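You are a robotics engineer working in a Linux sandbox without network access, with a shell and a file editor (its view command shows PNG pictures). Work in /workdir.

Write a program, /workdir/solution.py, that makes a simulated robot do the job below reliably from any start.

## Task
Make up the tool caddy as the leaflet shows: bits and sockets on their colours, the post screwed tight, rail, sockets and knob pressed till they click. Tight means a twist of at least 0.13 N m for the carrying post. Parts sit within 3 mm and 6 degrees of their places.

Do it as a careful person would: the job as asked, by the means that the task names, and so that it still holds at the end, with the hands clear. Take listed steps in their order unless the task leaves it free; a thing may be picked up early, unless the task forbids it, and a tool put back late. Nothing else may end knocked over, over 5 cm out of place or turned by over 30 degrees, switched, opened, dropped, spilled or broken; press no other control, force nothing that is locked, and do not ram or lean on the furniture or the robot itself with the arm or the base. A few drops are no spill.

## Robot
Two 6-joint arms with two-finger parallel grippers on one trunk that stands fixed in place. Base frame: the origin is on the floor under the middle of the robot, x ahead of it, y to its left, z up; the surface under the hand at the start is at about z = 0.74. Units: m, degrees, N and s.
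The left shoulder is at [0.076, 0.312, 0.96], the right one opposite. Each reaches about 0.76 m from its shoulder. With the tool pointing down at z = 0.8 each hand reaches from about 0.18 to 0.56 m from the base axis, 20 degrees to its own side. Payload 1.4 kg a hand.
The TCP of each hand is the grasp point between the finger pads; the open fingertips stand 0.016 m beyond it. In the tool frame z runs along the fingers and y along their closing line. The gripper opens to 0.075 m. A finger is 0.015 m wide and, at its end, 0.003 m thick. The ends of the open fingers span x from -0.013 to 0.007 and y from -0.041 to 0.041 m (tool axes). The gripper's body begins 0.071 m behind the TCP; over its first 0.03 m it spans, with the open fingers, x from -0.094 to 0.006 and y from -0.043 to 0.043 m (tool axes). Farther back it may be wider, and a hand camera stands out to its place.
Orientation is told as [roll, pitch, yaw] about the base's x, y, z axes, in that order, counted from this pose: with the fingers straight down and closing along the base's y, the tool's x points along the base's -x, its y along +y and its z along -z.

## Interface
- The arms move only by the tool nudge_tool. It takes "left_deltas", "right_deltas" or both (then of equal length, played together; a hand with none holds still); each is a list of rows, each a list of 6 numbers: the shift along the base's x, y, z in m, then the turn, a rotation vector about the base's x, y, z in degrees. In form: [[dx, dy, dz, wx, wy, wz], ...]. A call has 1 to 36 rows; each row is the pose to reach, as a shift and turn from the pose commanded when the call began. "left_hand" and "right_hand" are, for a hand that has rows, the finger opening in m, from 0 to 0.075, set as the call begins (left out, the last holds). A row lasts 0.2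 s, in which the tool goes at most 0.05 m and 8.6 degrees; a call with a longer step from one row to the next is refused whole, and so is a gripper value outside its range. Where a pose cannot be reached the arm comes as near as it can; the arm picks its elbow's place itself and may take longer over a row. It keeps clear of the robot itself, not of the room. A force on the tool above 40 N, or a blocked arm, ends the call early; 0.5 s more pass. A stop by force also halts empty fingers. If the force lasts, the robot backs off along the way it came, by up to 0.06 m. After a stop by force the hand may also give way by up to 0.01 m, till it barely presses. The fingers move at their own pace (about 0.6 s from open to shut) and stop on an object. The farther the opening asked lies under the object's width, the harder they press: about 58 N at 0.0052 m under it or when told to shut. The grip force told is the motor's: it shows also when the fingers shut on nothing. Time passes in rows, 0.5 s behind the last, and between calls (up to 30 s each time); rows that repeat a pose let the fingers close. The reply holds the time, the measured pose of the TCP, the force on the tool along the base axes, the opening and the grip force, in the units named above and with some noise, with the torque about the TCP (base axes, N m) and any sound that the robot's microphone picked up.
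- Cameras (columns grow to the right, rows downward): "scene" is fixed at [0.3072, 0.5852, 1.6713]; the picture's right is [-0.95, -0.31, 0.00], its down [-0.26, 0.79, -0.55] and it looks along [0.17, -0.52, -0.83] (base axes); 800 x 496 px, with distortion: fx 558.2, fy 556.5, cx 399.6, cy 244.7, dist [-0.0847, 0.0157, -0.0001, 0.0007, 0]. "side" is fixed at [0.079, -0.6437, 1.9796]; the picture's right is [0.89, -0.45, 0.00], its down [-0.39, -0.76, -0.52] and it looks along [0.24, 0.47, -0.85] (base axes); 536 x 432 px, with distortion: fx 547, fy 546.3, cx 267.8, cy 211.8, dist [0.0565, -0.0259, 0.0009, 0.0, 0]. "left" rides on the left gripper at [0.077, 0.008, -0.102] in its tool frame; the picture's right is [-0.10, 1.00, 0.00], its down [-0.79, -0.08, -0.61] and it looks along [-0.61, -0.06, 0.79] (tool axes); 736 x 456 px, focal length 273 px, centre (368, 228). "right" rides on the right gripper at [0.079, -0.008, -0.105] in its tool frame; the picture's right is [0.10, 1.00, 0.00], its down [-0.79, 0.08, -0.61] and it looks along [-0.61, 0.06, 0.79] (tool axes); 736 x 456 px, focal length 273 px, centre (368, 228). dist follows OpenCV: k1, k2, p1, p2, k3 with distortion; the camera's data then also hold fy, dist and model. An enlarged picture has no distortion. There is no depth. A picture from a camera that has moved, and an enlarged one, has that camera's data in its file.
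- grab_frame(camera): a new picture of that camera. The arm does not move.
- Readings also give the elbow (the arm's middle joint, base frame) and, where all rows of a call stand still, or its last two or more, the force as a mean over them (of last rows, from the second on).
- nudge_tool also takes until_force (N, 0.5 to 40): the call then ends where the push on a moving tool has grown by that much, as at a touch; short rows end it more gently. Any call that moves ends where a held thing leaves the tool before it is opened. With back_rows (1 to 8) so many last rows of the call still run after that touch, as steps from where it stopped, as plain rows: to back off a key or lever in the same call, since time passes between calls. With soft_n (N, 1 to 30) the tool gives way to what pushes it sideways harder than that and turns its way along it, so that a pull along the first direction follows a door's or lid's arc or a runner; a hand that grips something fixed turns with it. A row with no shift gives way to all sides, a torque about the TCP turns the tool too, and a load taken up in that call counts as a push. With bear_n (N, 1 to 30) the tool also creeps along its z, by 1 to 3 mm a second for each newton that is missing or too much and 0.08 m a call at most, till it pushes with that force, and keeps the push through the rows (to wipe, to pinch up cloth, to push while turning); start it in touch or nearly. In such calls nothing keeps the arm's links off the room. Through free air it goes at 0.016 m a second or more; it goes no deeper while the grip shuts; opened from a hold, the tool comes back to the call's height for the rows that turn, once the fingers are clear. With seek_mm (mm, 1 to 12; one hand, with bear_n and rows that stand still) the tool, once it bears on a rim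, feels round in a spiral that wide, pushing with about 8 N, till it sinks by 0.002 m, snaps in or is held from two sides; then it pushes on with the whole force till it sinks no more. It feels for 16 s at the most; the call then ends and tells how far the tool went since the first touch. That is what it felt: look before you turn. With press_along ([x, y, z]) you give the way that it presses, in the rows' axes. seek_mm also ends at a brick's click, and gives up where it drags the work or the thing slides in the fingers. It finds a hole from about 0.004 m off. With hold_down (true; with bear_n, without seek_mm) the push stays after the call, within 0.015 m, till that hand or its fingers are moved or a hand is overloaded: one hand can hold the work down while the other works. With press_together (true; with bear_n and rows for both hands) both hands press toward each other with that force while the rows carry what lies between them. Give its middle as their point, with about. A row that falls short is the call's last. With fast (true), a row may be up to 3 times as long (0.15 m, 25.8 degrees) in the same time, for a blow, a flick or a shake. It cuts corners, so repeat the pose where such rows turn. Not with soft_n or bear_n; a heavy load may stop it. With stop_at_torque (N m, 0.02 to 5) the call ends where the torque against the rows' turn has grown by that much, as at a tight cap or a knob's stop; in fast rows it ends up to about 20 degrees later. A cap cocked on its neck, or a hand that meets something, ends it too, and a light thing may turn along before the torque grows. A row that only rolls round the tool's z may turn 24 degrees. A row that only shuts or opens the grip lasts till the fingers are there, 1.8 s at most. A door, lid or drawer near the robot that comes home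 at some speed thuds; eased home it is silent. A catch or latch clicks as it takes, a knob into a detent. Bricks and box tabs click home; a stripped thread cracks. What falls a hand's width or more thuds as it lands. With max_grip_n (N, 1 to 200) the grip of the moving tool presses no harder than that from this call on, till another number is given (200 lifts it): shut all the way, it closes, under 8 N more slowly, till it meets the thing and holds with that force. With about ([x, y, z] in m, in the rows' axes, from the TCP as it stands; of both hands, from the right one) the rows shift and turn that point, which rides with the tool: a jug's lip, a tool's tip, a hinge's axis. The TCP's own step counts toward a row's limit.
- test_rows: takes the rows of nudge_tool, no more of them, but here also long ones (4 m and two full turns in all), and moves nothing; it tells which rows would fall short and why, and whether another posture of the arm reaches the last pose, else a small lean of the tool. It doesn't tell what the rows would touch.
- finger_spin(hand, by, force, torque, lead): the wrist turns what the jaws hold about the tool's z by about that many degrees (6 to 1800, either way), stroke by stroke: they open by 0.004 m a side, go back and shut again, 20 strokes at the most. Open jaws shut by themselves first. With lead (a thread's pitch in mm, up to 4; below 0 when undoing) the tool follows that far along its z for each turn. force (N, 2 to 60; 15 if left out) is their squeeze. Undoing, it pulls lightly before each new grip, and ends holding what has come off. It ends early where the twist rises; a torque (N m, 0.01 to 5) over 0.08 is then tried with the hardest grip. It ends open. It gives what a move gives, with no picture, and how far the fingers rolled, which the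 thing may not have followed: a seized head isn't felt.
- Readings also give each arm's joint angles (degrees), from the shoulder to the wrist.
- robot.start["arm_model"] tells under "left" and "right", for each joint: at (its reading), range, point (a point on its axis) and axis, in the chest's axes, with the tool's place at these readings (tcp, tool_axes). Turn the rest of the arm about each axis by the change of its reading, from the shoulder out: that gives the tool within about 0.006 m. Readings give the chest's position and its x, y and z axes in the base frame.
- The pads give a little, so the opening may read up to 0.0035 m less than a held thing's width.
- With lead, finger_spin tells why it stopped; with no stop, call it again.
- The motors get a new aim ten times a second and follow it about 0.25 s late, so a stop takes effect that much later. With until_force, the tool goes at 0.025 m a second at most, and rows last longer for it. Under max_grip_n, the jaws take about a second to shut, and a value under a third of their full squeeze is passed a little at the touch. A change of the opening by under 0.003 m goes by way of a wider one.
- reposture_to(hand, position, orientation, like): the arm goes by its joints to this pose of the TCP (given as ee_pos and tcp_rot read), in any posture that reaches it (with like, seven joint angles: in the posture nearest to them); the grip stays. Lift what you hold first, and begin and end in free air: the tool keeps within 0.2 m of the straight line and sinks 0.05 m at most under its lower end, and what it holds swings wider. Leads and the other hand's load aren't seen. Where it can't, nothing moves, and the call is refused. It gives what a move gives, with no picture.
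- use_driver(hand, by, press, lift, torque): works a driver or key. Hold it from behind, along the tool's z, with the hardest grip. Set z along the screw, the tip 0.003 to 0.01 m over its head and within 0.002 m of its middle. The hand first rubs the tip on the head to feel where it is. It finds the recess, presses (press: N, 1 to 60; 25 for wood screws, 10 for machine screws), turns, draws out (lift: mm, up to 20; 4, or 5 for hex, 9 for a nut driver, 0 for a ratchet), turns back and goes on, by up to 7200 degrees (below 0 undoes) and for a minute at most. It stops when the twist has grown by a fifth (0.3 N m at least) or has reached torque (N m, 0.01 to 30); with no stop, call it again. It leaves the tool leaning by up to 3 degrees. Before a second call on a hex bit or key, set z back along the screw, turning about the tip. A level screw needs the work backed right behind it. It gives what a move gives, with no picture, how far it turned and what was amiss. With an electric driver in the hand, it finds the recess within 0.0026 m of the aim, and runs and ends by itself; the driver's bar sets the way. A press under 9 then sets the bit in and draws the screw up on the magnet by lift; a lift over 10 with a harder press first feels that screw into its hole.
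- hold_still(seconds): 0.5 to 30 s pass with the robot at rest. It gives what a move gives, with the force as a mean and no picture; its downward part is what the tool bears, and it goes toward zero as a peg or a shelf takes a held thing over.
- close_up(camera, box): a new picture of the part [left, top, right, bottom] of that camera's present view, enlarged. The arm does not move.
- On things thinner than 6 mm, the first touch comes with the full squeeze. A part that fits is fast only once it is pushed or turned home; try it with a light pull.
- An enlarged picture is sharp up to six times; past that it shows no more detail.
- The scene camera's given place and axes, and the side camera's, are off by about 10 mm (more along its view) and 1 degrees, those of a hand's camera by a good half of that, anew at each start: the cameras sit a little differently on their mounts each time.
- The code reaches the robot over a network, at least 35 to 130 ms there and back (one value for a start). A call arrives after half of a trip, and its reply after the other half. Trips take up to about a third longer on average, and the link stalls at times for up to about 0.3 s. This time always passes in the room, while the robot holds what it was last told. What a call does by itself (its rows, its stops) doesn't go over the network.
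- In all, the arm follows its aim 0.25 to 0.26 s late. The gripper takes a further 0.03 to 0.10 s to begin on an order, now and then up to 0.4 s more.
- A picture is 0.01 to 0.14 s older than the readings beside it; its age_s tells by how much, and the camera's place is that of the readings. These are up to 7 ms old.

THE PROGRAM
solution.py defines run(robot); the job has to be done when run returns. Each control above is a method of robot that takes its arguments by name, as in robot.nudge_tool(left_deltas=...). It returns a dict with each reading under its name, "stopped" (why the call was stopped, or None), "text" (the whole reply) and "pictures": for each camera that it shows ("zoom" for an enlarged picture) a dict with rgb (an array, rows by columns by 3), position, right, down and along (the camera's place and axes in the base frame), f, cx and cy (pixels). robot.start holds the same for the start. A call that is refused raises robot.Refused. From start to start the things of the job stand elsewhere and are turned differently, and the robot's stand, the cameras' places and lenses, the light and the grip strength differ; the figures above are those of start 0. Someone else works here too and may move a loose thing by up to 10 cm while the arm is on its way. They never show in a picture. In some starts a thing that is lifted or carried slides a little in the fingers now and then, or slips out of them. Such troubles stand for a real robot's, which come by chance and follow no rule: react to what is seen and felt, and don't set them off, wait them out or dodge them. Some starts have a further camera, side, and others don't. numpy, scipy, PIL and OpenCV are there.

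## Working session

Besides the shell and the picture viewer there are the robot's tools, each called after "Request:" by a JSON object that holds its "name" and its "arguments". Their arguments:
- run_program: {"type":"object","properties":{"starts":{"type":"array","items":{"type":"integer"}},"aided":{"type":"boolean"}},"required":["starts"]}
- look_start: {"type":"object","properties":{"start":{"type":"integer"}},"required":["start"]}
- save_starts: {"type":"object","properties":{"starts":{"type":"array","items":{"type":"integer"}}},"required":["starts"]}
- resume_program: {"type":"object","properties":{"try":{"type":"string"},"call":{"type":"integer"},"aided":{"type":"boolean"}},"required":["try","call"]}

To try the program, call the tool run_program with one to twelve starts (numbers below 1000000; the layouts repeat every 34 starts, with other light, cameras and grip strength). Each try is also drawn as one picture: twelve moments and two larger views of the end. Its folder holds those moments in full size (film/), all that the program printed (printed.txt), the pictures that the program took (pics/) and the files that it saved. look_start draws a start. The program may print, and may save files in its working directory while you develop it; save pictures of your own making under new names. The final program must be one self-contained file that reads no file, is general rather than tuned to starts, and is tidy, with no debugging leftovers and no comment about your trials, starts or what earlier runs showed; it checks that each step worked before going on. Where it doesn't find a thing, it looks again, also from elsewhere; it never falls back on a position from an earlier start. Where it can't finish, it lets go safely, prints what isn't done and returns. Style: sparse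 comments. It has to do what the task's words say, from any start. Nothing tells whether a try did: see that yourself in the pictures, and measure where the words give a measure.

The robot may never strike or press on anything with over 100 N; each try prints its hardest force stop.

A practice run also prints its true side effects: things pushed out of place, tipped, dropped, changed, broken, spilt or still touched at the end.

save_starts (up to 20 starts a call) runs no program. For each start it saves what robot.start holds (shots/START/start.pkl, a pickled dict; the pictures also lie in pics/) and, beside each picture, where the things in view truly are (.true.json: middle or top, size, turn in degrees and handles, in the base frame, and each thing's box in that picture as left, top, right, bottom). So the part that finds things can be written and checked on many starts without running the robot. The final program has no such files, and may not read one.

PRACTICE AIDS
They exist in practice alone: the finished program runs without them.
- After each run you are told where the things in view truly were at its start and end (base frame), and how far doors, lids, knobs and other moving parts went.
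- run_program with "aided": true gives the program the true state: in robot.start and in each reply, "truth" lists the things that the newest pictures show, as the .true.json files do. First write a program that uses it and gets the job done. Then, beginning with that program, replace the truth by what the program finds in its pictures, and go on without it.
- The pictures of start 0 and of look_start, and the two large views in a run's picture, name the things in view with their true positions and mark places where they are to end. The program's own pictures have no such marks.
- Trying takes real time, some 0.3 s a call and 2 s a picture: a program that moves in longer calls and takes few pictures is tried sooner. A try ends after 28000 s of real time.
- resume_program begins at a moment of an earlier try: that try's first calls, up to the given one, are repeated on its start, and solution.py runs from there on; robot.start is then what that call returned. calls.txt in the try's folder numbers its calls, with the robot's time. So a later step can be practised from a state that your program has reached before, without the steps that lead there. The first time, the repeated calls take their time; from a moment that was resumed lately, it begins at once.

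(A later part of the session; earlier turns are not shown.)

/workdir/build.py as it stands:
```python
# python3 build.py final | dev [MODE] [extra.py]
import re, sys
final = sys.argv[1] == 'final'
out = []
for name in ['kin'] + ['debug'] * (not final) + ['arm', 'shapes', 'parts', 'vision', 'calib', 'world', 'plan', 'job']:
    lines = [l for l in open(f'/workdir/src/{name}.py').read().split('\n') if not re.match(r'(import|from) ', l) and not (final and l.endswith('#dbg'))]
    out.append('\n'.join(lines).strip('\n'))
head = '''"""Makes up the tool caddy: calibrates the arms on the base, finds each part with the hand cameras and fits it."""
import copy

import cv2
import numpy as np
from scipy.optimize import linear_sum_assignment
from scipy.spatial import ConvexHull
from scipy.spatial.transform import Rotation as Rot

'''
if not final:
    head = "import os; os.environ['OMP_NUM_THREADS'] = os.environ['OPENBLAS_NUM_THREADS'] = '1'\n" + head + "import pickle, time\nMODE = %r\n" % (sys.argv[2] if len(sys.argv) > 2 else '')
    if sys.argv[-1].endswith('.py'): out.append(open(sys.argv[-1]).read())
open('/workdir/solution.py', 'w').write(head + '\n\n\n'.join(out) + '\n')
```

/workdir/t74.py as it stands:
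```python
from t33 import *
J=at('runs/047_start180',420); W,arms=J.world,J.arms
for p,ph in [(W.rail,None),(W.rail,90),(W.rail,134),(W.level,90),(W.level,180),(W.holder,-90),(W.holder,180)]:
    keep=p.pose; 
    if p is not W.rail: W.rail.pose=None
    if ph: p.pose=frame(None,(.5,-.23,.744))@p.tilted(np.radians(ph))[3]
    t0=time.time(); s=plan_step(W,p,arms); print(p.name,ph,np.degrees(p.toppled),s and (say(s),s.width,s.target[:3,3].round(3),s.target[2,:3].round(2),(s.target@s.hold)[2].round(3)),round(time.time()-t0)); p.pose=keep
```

```bash
cd /workdir/src; ls; cat t74.py; cat x24.py; cat build.py; pgrep -af python | head
```

```text
__pycache__
arm.py
calib.py
debug.py
job.py
kin.py
parts.py
plan.py
shapes.py
vision.py
world.py
cat: x24.py: No such file or directory
cat: build.py: No such file or directory
```

```bash
cd /workdir/src; cat plan.py
```

```text
import cv2
import numpy as np
from scipy.spatial import ConvexHull
from kin import *
from world import *

MARGINS = (2, 4, 8, 16, 32)
LEANS = (-24, -16, -8, 0, 8, 16, 23, 30, 36, 42, 47)
SKEWS = [(0, 0), (0, -12), (0, 12), (0, -22), (0, 22)] + [(s * skew, r * roll) for skew, roll in ((15, 0), (30, 0), (42, 0), (30, 12), (42, 12), (42, 22))
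                    for s in (-1, 1) for r in ((-1, 1) if roll else (0,))]
# Lean, and how far short of the middle the fingers grip, for what is almost out of reach.
FAR = ((44, 11), (49, 11), (54, 11), (54, 14), (57, 14), (60, 14))
LYING = (40, 46, 52, 70, 90, 110, 128, 134, 140, 180, -70, -90, -110)
RUN_UP = 0.012
NO = -1e3


def skin(solids, spacing):
    """Points all over convex solids, about so many mm apart."""
    found = []
    for points in solids:
        for a, b, c in points[ConvexHull(points).simplices]:
            n = int(max(np.linalg.norm(e) for e in (a - b, b - c, c - a)) / (spacing * MM)) + 1
            found += [(i * a + j * b + (n - i - j) * c) / n for i in range(n + 1) for j in range(n + 1 - i)]
    found = np.array(found)
    corners = np.concatenate(solids)
    found = np.concatenate([corners, found])
    return found[np.unique((found / (spacing * MM)).round(), axis=0, return_index=True)[1]]


TIPS = [skin(finger.solids[:2], 3) for finger in FINGERS]
ROOTS = [skin(finger.solids[2:], 10) for finger in FINGERS]
BODY = np.concatenate([skin(PALM.solids, 18), skin(Shape(camera_solids()).solids, 12)])
MOTOR = skin(Shape(motor_solids()).solids, 20)
SIGHT = np.linspace(0.25, 0.9, 8)[:, None] * (0.077, 0, -0.102)


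def apart(pair, opening):
    return np.concatenate([points + (0, side * opening / 2, 0) for points, side in zip(pair, (1, -1))])


class Relief:
    """Heights over the table in mm, widened by several margins."""

    def __init__(self, things, widest=16):
        height = np.zeros((np.diff(AREA, axis=0)[0] / MM).astype(int), np.uint8)
        solids = [put(thing.pose, points) for thing in things for points in thing.shape.solids]
        for points in sorted(solids, key=lambda p: p[:, 2].max()):
            corners = cv2.convexHull(((points[:, 1::-1] - AREA[0, ::-1]) / MM * 8).astype(np.int32))
            cv2.fillConvexPoly(height, corners, int(np.clip((points[:, 2].max() - TABLE) / MM + 0.5, 0, 255)), shift=3)
        self.maps, done = {}, 0.8
        for margin in MARGINS[:MARGINS.index(widest) + 1]:
            size = 2 * int(round(margin - done)) + 1
            self.maps[margin] = height = cv2.dilate(height, cv2.getStructuringElement(cv2.MORPH_ELLIPSE if margin < 32 else cv2.MORPH_RECT, (size, size)))
            done = margin

    def under(self, points, margin):
        height = self.maps[margin]
        i, j = (np.clip((points[..., k] - AREA[0, k]) / MM + 0.5, 0, height.shape[k] - 1).astype(np.int32) for k in (0, 1))
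        return height[i, j]

    def gaps(self, poses, points, *margins):
        """For each margin and pose, how far (mm) the lowest of the points stays over the relief."""
        gaps = []
        for some in np.array_split(poses, len(poses) // 200 + 1):
            placed = put(some, points)
            gaps.append([((placed[..., 2] - TABLE) / MM - self.under(placed, margin)).min(-1) for margin in margins])
        return np.concatenate(gaps, 1)


def rate(arm, poses, openings, relief):
    """How good each pose of the hand is, for reach and for clearance."""
    shape, poses, openings = poses.shape[:-2], poses.reshape(-1, 4, 4), np.broadcast_to(openings, poses.shape[:-2]).ravel()
    merit, k = np.full(len(poses), NO), np.flatnonzero(poses[:, 2, 2] < -0.45)
    room = np.minimum(arm.room(poses[k]), arm.room(raised(poses[k], 0.06)))
    k, room = k[room > 0.03], room[room > 0.03]
    tilt = np.arccos(np.minimum(-poses[k, 2, 2], 1))
    merit[k] = -2.2 * tilt ** 2 - 4 * np.maximum(0.3 - room, 0) - 0.05 * abs(arm.joints(poses[k])[:, 5])
    for pose in arm.shunned:
        merit[k] -= 1.5 * (np.linalg.norm(poses[k, :2, 3] - pose[:2, 3], axis=1) < 0.02) * ((poses[k, :3, :3] * pose[:3, :3]).sum((1, 2)) > 2.9)
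    for opening in np.unique(openings[k]):
        j = k[openings[k] == opening]
        tight, fair, wide = (gap > 0.8 for gap in relief.gaps(poses[j], apart(TIPS, opening), 2, 4, 8))
        merit[j] += np.where(tight, -1.2 * ~fair - 0.4 * ~wide, NO)
        j = j[tight]
        near, far = relief.gaps(poses[j], np.concatenate([apart(ROOTS, opening), BODY]), 8, 16)
        near = np.minimum(near, relief.gaps(arm.motor(poses[j]), MOTOR, 16)[0])
        merit[j] += np.where(near > 1.5, -2 * (near < 4) - 0.8 * (far < 12) - 2.5 * (relief.gaps(poses[j], SIGHT, 8)[0] < -18), NO)
    return np.maximum(merit, NO).reshape(shape)


class Holds:
    """The ways to hold a thing: poses of the hand in the thing's frame, each in several turns about its z."""

    def __init__(self, thing):
        x0, _, z0, _, width0 = thing.grips[0]
        ways = [(*grip, lean, 0) for grip in thing.grips for lean in LEANS]
        if thing.toppled:
            bar = thing.shape.solids[0] @ rot(0, thing.toppled).T / MM
            grips = across((0, -8, 8), bar[:, 1].mean(), [bar[:, 2].max() + 8], np.ptp(bar[:, 1]))
            ways = [(*grip, lean, 0) for grip in grips for lean in LEANS]
        elif not thing.upright and not thing.turns:
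            waist = thing.shape.middle[2] / MM + 2 + 8 * (thing.name == 'post')
            ways += [(0, 0, waist, 0, width0, lean, back) for lean in LYING for back in (3, 7, 11, 13.5, 16)]
        else:
            ways += [(x, y, min(z0 + 4, thing.brim) - drop, heading, width, lean, back) for x, y, z, heading, width in thing.grips
                     if z == z0 and thing.name not in ('base', 'tray') for drop in (0, 3.5, 7) for lean, back in FAR]
        x, y, z, heading, width, lean, back = np.array(ways).T
        poses = frame(aim(np.radians(heading), np.radians(lean)), np.c_[x, y, z] * MM) @ frame(None, back[:, None] * (0, 0, -MM))
        self.poses = frame(rot(0, -thing.toppled)) @ poses
        self.widths, self.makeshift = width * MM, back > 0
        self.costs = abs(x - x0) / 40 + back / 8 + 0.6 * (np.maximum(z - z0, 0) / 8) ** 1.5
        if thing.name == 'rail':
            self.costs += 1.5 * (width < width0 / 2) + 4 * (abs(x) > 20) + 4 * (abs(x) > 30)
        if thing.name == 'holder':
            self.costs += 7 * (abs(x) > 50)
        if not thing.turns:
            self.costs += np.clip(-lean, 0, 24) / 16
        self.spins = frame(rot(2, np.arange(thing.turns or 36) * 2 * np.pi / (thing.turns or 36)))

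    def at(self, pose):
        return pose @ self.spins @ self.poses[:, None]

    def rate(self, arms, pose, play, relief):
        """Merits by arm, hold and turn, with the fingers this much wider than the thing."""
        return np.array([rate(arm, self.at(pose), self.widths[:, None] + play, relief) for arm in arms])


def footprint(thing):
    return skin(thing.shape.solids, 8)


def resting_places(world, thing, arms, relief, towards, keep_off=None):
    """Free, level places to put a thing down, handy for one arm or both."""
    xy = cells(0.02).reshape(-1, 2)
    reach = np.array([np.hypot(xy[:, 0] - 0.06, xy[:, 1] - ARM_Y[arm.hand]) for arm in arms])
    good = (xy[:, 0] > 0.235) & (abs(xy[:, 1]) < 0.5) & (reach.min(0) < 0.5) & world.table[::5, ::5].ravel()
    xy, reach = xy[good], reach[:, good]
    places = np.c_[xy, world.floor(np.c_[xy, np.full(len(xy), TABLE)])]
    unhandy = np.maximum(abs(reach - 0.38) - 0.05, 0) * 10
    detour = np.linalg.norm(xy - towards[:2], axis=1) + np.linalg.norm(xy - thing.middle[:2], axis=1)
    crowding = 0.01 * np.minimum(cv2.blur(relief.maps[16], (90, 90))[::20, ::20].ravel()[good], 30)
    points, found = footprint(thing), []
    rests = thing.tipping() if thing.toppled else thing.rests(not thing.upright and not thing.turns)[:2]
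    for rest in np.concatenate([r[::max(len(r) * max(thing.turns, 1) // 12, 1)] for r in rests]):
        poses = frame(None, places - put(rest, thing.shape.middle) * (1, 1, 0)) @ rest
        spots = put(poses, points)
        free = (relief.under(spots, 16) == ((places[:, 2:] - TABLE) / MM).round()).all(1) & (places[:, 2] < TABLE + 0.01)
        free &= spots[..., 0].min(1) > 0.2
        if keep_off is not None:
            free &= (keep_off.under(spots, 16) == 0).all(1)
        for cost in (*unhandy, unhandy.max(0)):
            cost = np.where(free, cost + detour + crowding, np.inf)
            for _ in range(1 if thing.turns else 3):
                if np.isfinite(cost.min()):
                    found.append(poses[cost.argmin()])
                    cost[np.linalg.norm(xy - xy[cost.argmin()], axis=1) < 0.08] = np.inf
    return found


class Step:
    """One arm takes a thing with the hand at `grasp` and sets it at `target`, holding it as `hold`."""

    def __init__(self, merit, arm, grasp, opening, hold, width, target, final):
        self.merit, self.arm, self.grasp, self.opening = merit, arm, grasp, opening
        self.hold, self.width, self.target, self.final = hold, width, target, final


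def pick_options(thing, holds, arms, relief, bare, rough):
    """By arm and hold: the best merit, the hand's pose and its opening. A rough pick turns a bar as the fingers shut."""
    poses, openings, costs = [holds.at(thing.pose)], [holds.widths + 0.016], [0]
    for skew, roll in np.radians(SKEWS[1:]) if rough else [(0, 0)]:
        turned = poses[0].copy()
        turned[..., :3, :3] = rot(2, skew) @ turned[..., :3, :3] @ rot(0, roll)
        opening = holds.widths + (0.008 if not rough else 0.018 + 0.05 * abs(skew))
        turned[..., 2, 3] += abs(np.sin(roll)) * 0.022
        poses.append(turned), openings.append(np.minimum(opening, 0.075)), costs.append(0.3 + 3 * abs(skew) + 5 * abs(roll))
    poses, openings = np.stack(poses, 1), np.stack(openings, 1)
    merit = np.array([rate(arm, poses, openings[..., None], relief) for arm in arms]) - np.array(costs)[:, None]
    k, own = np.nonzero(merit.max(0) > NO / 2), Relief([thing], 2)
    for width in np.unique(holds.widths[k[0]]):
        j = tuple(index[holds.widths[k[0]] == width] for index in k)
        swept = np.concatenate([apart(TIPS, width + more) for more in (0, 0.009, 0.018)[:2 + rough]])
        bite = -np.max([own.gaps(poses[j], finger + (0, side * width / 2, 0), 2)[0] for finger, side in zip(TIPS, (1, -1))], 0)
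        merit[(slice(None), *j)] += NO * ((bare.gaps(poses[j], swept, 2)[0] < 0.8) | (rough & (bite < 4)))
    if rough:
        held = poses[k] @ inv(holds.poses[k[0]])
        held = np.array([flat(*pose[:2, 3], thing.pose[2, 3], yaw_of(pose)) for pose in held]).reshape(-1, 4, 4)
        merit[(slice(None), *k)] -= 4 * (bare.gaps(held, footprint(thing), 4)[0] < -3) * (k[1] > 0)
    merit = merit.reshape(len(arms), len(poses), -1)
    best, index = merit.argmax(-1), np.arange(len(poses))
    return merit.max(-1), poses.reshape(len(poses), -1, 4, 4)[index, best], openings[index, best // len(holds.spins)]


def plan_step(world, thing, arms, keep_off=None, sweep=None):
    """The first step on the best way to bring a part to its seat or through the poses of a sweep, or with keep_off just out of the way."""
    relief, bare = Relief(world.known()), Relief(world.known(thing))
    holds, goals = Holds(thing), [world.base.pose @ thing.seat] if sweep is None else sweep
    seat, starts = goals[0], [pick_options(thing, holds, arms, relief, bare, False)]
    ends = np.min([holds.rate(arms, goal, 0.005, bare) for goal in goals], 0)
    ends -= (holds.costs + (5 if sweep is None else -NO) * holds.makeshift)[:, None]

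    def step(merit, start, place, pose, final):
        total = start[0] + place.max(-1)
        a, h = np.unravel_index(total.argmax(), total.shape)
        target = pose @ holds.spins[place[a, h].argmax()]
        return Step(merit + total[a, h], arms[a], start[1][a, h], start[2][a, h], holds.poses[h], holds.widths[h], target, final)

    steps = [step(0, starts[0], ends, seat, True)] if keep_off is None else []
    if not steps or steps[0].merit < -3.5:
        if thing.turns and starts[0][0][:, holds.costs < 6].max() < -2.5:
            starts.append(pick_options(thing, holds, arms, relief, bare, True))
        places = resting_places(world, thing, arms, bare, seat[:3, 3], keep_off)
        merits = np.array([holds.rate(arms, pose, 0.016, bare) - holds.costs[:, None] for pose in places])
        worth = np.zeros(len(places))
        if keep_off is None and places and not thing.toppled:
            best = merits.max(-1)
            worth = (best + ends.max(-1)).max((1, 2))
            for _ in range(2):
                onward = (best + worth[:, None, None]).max(0) - 2.5
                worth = np.maximum(worth, (best + onward).max((1, 2)))
        steps += [step(w - 2.5 - 3 * (thing in world.bits), start, merit, pose, False) for start in starts for w, merit, pose in zip(worth, merits, places)]
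    best = max(steps, key=lambda s: s.merit, default=None)
    return best if best and best.merit > NO / 2 else None


def plan_place(world, arm, to_seat):
    """Where the thing in the hand can go: to its seat if that is asked, else to a free place, if need be on a slant."""
    thing, hold, width = arm.grasp.thing, arm.grasp.hold, arm.grasp.width
    relief, spins = Relief(world.known()), Holds(thing).spins
    seat = world.base.pose @ thing.seat
    places = np.array(resting_places(world, thing, [arm], relief, seat[:3, 3]) + [thing.origin])
    for final, slant in [(True, 0)] * to_seat + [(False, slant) for slant in (0, 20, -20, 40, -40, 65, -65, 90, -90)]:
        tilt = rot(1, np.radians(slant))
        targets = (seat if final else places[:, None]) @ spins @ frame(tilt, (0, 0, -(thing.shape.ends @ tilt[2]).min()))
        targets = targets.reshape(-1, 4, 4)
        merit = rate(arm, targets @ hold, width + (0.005 if final else 0.016), relief)
        if merit.max() > NO / 2:
            return Step(merit.max(), arm, None, None, hold, width, targets[merit.argmax()], final)
    return None


def in_the_way(world, part, arms):
    """The loose parts that hinder a hand from getting at this one, the nearest first, with their distances."""
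    points, holds = put(part.pose, footprint(part)), Holds(part)
    loose = [other for other in world.known(part) if other in world.parts and not other.fitted]
    gaps = [other.shape.distance(put(inv(other.pose), points), 0.25).min() for other in loose]

    def free(*without):
        return holds.rate(arms, part.pose, 0.008, Relief(world.known(part, *without))).max() > NO / 2

    for n, k in enumerate(np.argsort(gaps)[:8]):
        if gaps[k] < 0.06 and n < 3 or gaps[k] < 0.25 and free(loose[k]) and not free():
            yield loose[k], gaps[k]


def plan_sweep(world, part, arms):
    """How the holder, held by one end, can push a far part nearer on a slant: the holder's next step, and the stroke."""
    holder, load, ways = world.holder, put(part.pose, footprint(part)), []
    arm = min(arms, key=lambda arm: abs(part.middle[1] - ARM_Y[arm.hand]))
    out = part.middle - (0.06, ARM_Y[arm.hand], part.middle[2])
    if holder.pose is None or holder.fitted or part is holder or np.linalg.norm(out) < 0.66:
        return None
    holds, picks, points, relief = Holds(holder), Holds(part), footprint(holder), Relief(world.known(holder, part))
    for slant, dip in np.radians([(side * slant, dip) for slant in range(10, 50, 5) for side in (-1, 1) for dip in (0, 7, 14)]):
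        heading = rot(2, np.arctan2(out[1], out[0]) + slant)
        push = heading[:, 1] * np.sign(slant)
        x, y, _ = load[(load @ push).argmin()] - (holder.shape.hi[1] + RUN_UP) * push + 0.018 * heading[:, 0]
        start = frame(heading @ rot(1, dip), (x, y, TABLE + 0.004)) @ frame(None, (-holder.shape.hi[0], 0, 0))
        for length in (0.04, 0.065, 0.09, 0.115):
            shifts, moved = frame(None, np.linspace(0, length + RUN_UP, 8)[:, None] * push), length * push
            if relief.gaps(shifts @ start, points, 4).min() < 2 or relief.under(put(shifts, load), 4).any():
                break
            merit = np.min([holds.rate([arm], shift @ start, 0.005, relief)[0, :, 0] for shift in shifts[[0, -1]]], 0)
            merit, gain = (merit + NO * holds.makeshift - holds.costs / 5).max(), np.linalg.norm(out) - np.linalg.norm(out + moved)
            if gain > 0.006 and merit > NO / 2:
                merit += 200 * min(gain, 0.045) + max(picks.rate([arm], frame(None, moved) @ part.pose, 0.016, relief).max(), -12)
                ways.append((merit, shifts @ start))
    for _, poses in sorted(ways, key=lambda way: -way[0])[:4]:
        steps = [plan_step(world, holder, arms, sweep=poses @ frame(rot(2, flip))) for flip in (0, np.pi)]
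        if any(steps):
            return max(filter(None, steps), key=lambda step: step.merit), (poses[-1] - poses[0])[:3, 3]
    return None


def turning_room(world, arms):
    """By arm and turn: how far from its limits the arm stays while it screws the post in."""
    poses = Holds(world.post).at(world.base.pose @ world.post.seat)[LEANS.index(0)]
    poses = [poses @ frame(rot(2, a)) for a in np.radians((-50, -25, 0, 25, 50))] + [raised(poses, 0.06)]
    return np.array([arm.room(np.array(poses)).min(0) for arm in arms])


def plan_screw(world, arms):
    """A grip on the post from straight above, from which the wrist can turn well both ways."""
    holds, k, room = Holds(world.post), LEANS.index(0), turning_room(world, arms)
    poses, width = holds.at(world.base.pose @ world.post.seat)[k], holds.widths[k]
    merit = np.array([rate(arm, poses, width + 0.016, Relief(world.known())) for arm in arms]) - 4 * np.maximum(0.3 - room, 0) + NO * (room < 0.03)
    a, spin = np.unravel_index(merit.argmax(), merit.shape)
    return Step(merit.max(), arms[a], poses[spin], width + 0.016, holds.poses[k], width, None, True) if merit.max() > NO / 2 else None


def plan_drag(world, arms):
    """Where to draw the base so that all its seats are in easy reach: (step, parts in the way)."""
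    base = world.base
    shifts = np.array([(x, y, 0) for x in np.arange(-0.22, 0.06, 0.01) for y in np.arange(-0.12, 0.125, 0.01)]).round(3)
    poses = frame(None, shifts) @ base.pose

    def reach(points):
        return np.array([np.hypot(points[..., 0] - 0.06, points[..., 1] - ARM_Y[arm.hand]) for arm in arms])

    stud = reach(put(poses, world.post.seat[None, :3, 3])[:, 0]).min(0)
    moved, fine = shifts.any(1), world.post.fast or turning_room(world, arms).max() > 0.08
    cost = (100 * np.maximum(stud - 0.452, 0) + 8 * (stud > 0.458)) * moved + 2 * moved + 6 * np.linalg.norm(shifts, axis=1)
    cost[~moved] = 0 if fine else 100 * np.maximum(stud[~moved] - 0.452, 0) + 8
    for part in world.parts:
        far = reach(put(poses, part.seat[None, :3, 3])[:, 0])
        if part in world.bits and part.pose is not None:
            far = np.maximum(far, reach(part.middle)[:, None])
        cost += 60 * np.maximum(far.min(0) - 0.56, 0) ** 2 / 0.1
    rim = skin([np.array([(x, y, z) for x in (-0.125, 0.125) for y in (-0.098, 0.098) for z in (0, MM)])], 8)
    cost += 100 * (put(poses, rim)[..., 0].min(1) < 0.215)
    fixed, whole = Relief(world.known(base, *world.parts)), Relief(world.known(base))
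    holds, options = Holds(base), []
    first = holds.rate(arms, base.pose, 0.012, Relief(world.known())).max(-1)
    loose = [part for part in world.known() if part in world.parts and not part.fitted]
    local = [put(inv(base.pose), put(part.pose, footprint(part)))[:, :2] for part in loose]
    for k in np.argsort(cost)[:150]:
        if not moved[k]:
            options.append((cost[k], k, []))
            continue
        swept = put(between(base.pose, poses[k], 12), rim)
        if fixed.under(swept, 2).any():
            continue
        cost[k] += 3 * fixed.under(swept, 8).any(1).mean()
        way = put(inv(base.pose), poses[k, :3, 3])[:2] * np.linspace(0, 1, 12)[:, None, None]
        near = [(abs(p - way) - (0.125, 0.098)).max(-1).min(1) for p in local]
        blocking = [part for part, gap in zip(loose, near) if gap.min() < min(0.012, gap[0] - 0.002)]
        options.append((cost[k] + 1.5 * len(blocking), k, blocking))
    for _, k, blocking in sorted(options, key=lambda o: o[0])[:10]:
        if not moved[k]:
            return None, []
        total = first + np.array([np.where(arm.room(holds.at(poses[k])[:, 0]) > 0.05, 0, NO) for arm in arms])
        total -= 8 * abs(np.cross(put(base.pose, holds.poses[:, :3, 3]) - base.pose[:3, 3], shifts[k])[:, 2]) / np.linalg.norm(shifts[k])
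        a, h = np.unravel_index(total.argmax(), total.shape)
        if total[a, h] > NO / 2:
            return Step(total[a, h], arms[a], base.pose @ holds.poses[h], holds.widths[h] + 0.012, holds.poses[h], holds.widths[h],
                        poses[k], False), blocking
    return None, []


def plan_tray(world, part, arms):
    """Draw a tray a little nearer, if the part lies so close behind it that no finger fits between."""
    for tray in (tray for tray in world.trays if tray.pose is not None):
        x, y, _ = put(inv(tray.pose), put(part.pose, footprint(part))).T
        target, holds = tray.pose @ frame(None, (-0.037, 0, 0)), Holds(tray)
        riders = [thing for thing in world.known() if (abs(put(inv(tray.pose), thing.middle)[:2]) < 0.12).all()]
        if 0.124 < x.min() < 0.16 and abs(y).min() < 0.1 and not Relief(world.known(*riders)).under(put(target, footprint(tray)), 2).any():
            merit = holds.rate(arms, tray.pose, 0.018, Relief(world.known()))[..., 0]
            a, h = np.unravel_index(merit.argmax(), merit.shape)
            if merit.max() > NO / 2:
                return tray, Step(merit.max(), arms[a], tray.pose @ holds.poses[h], 0.023, holds.poses[h], holds.widths[h], target, False)
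    return None
```

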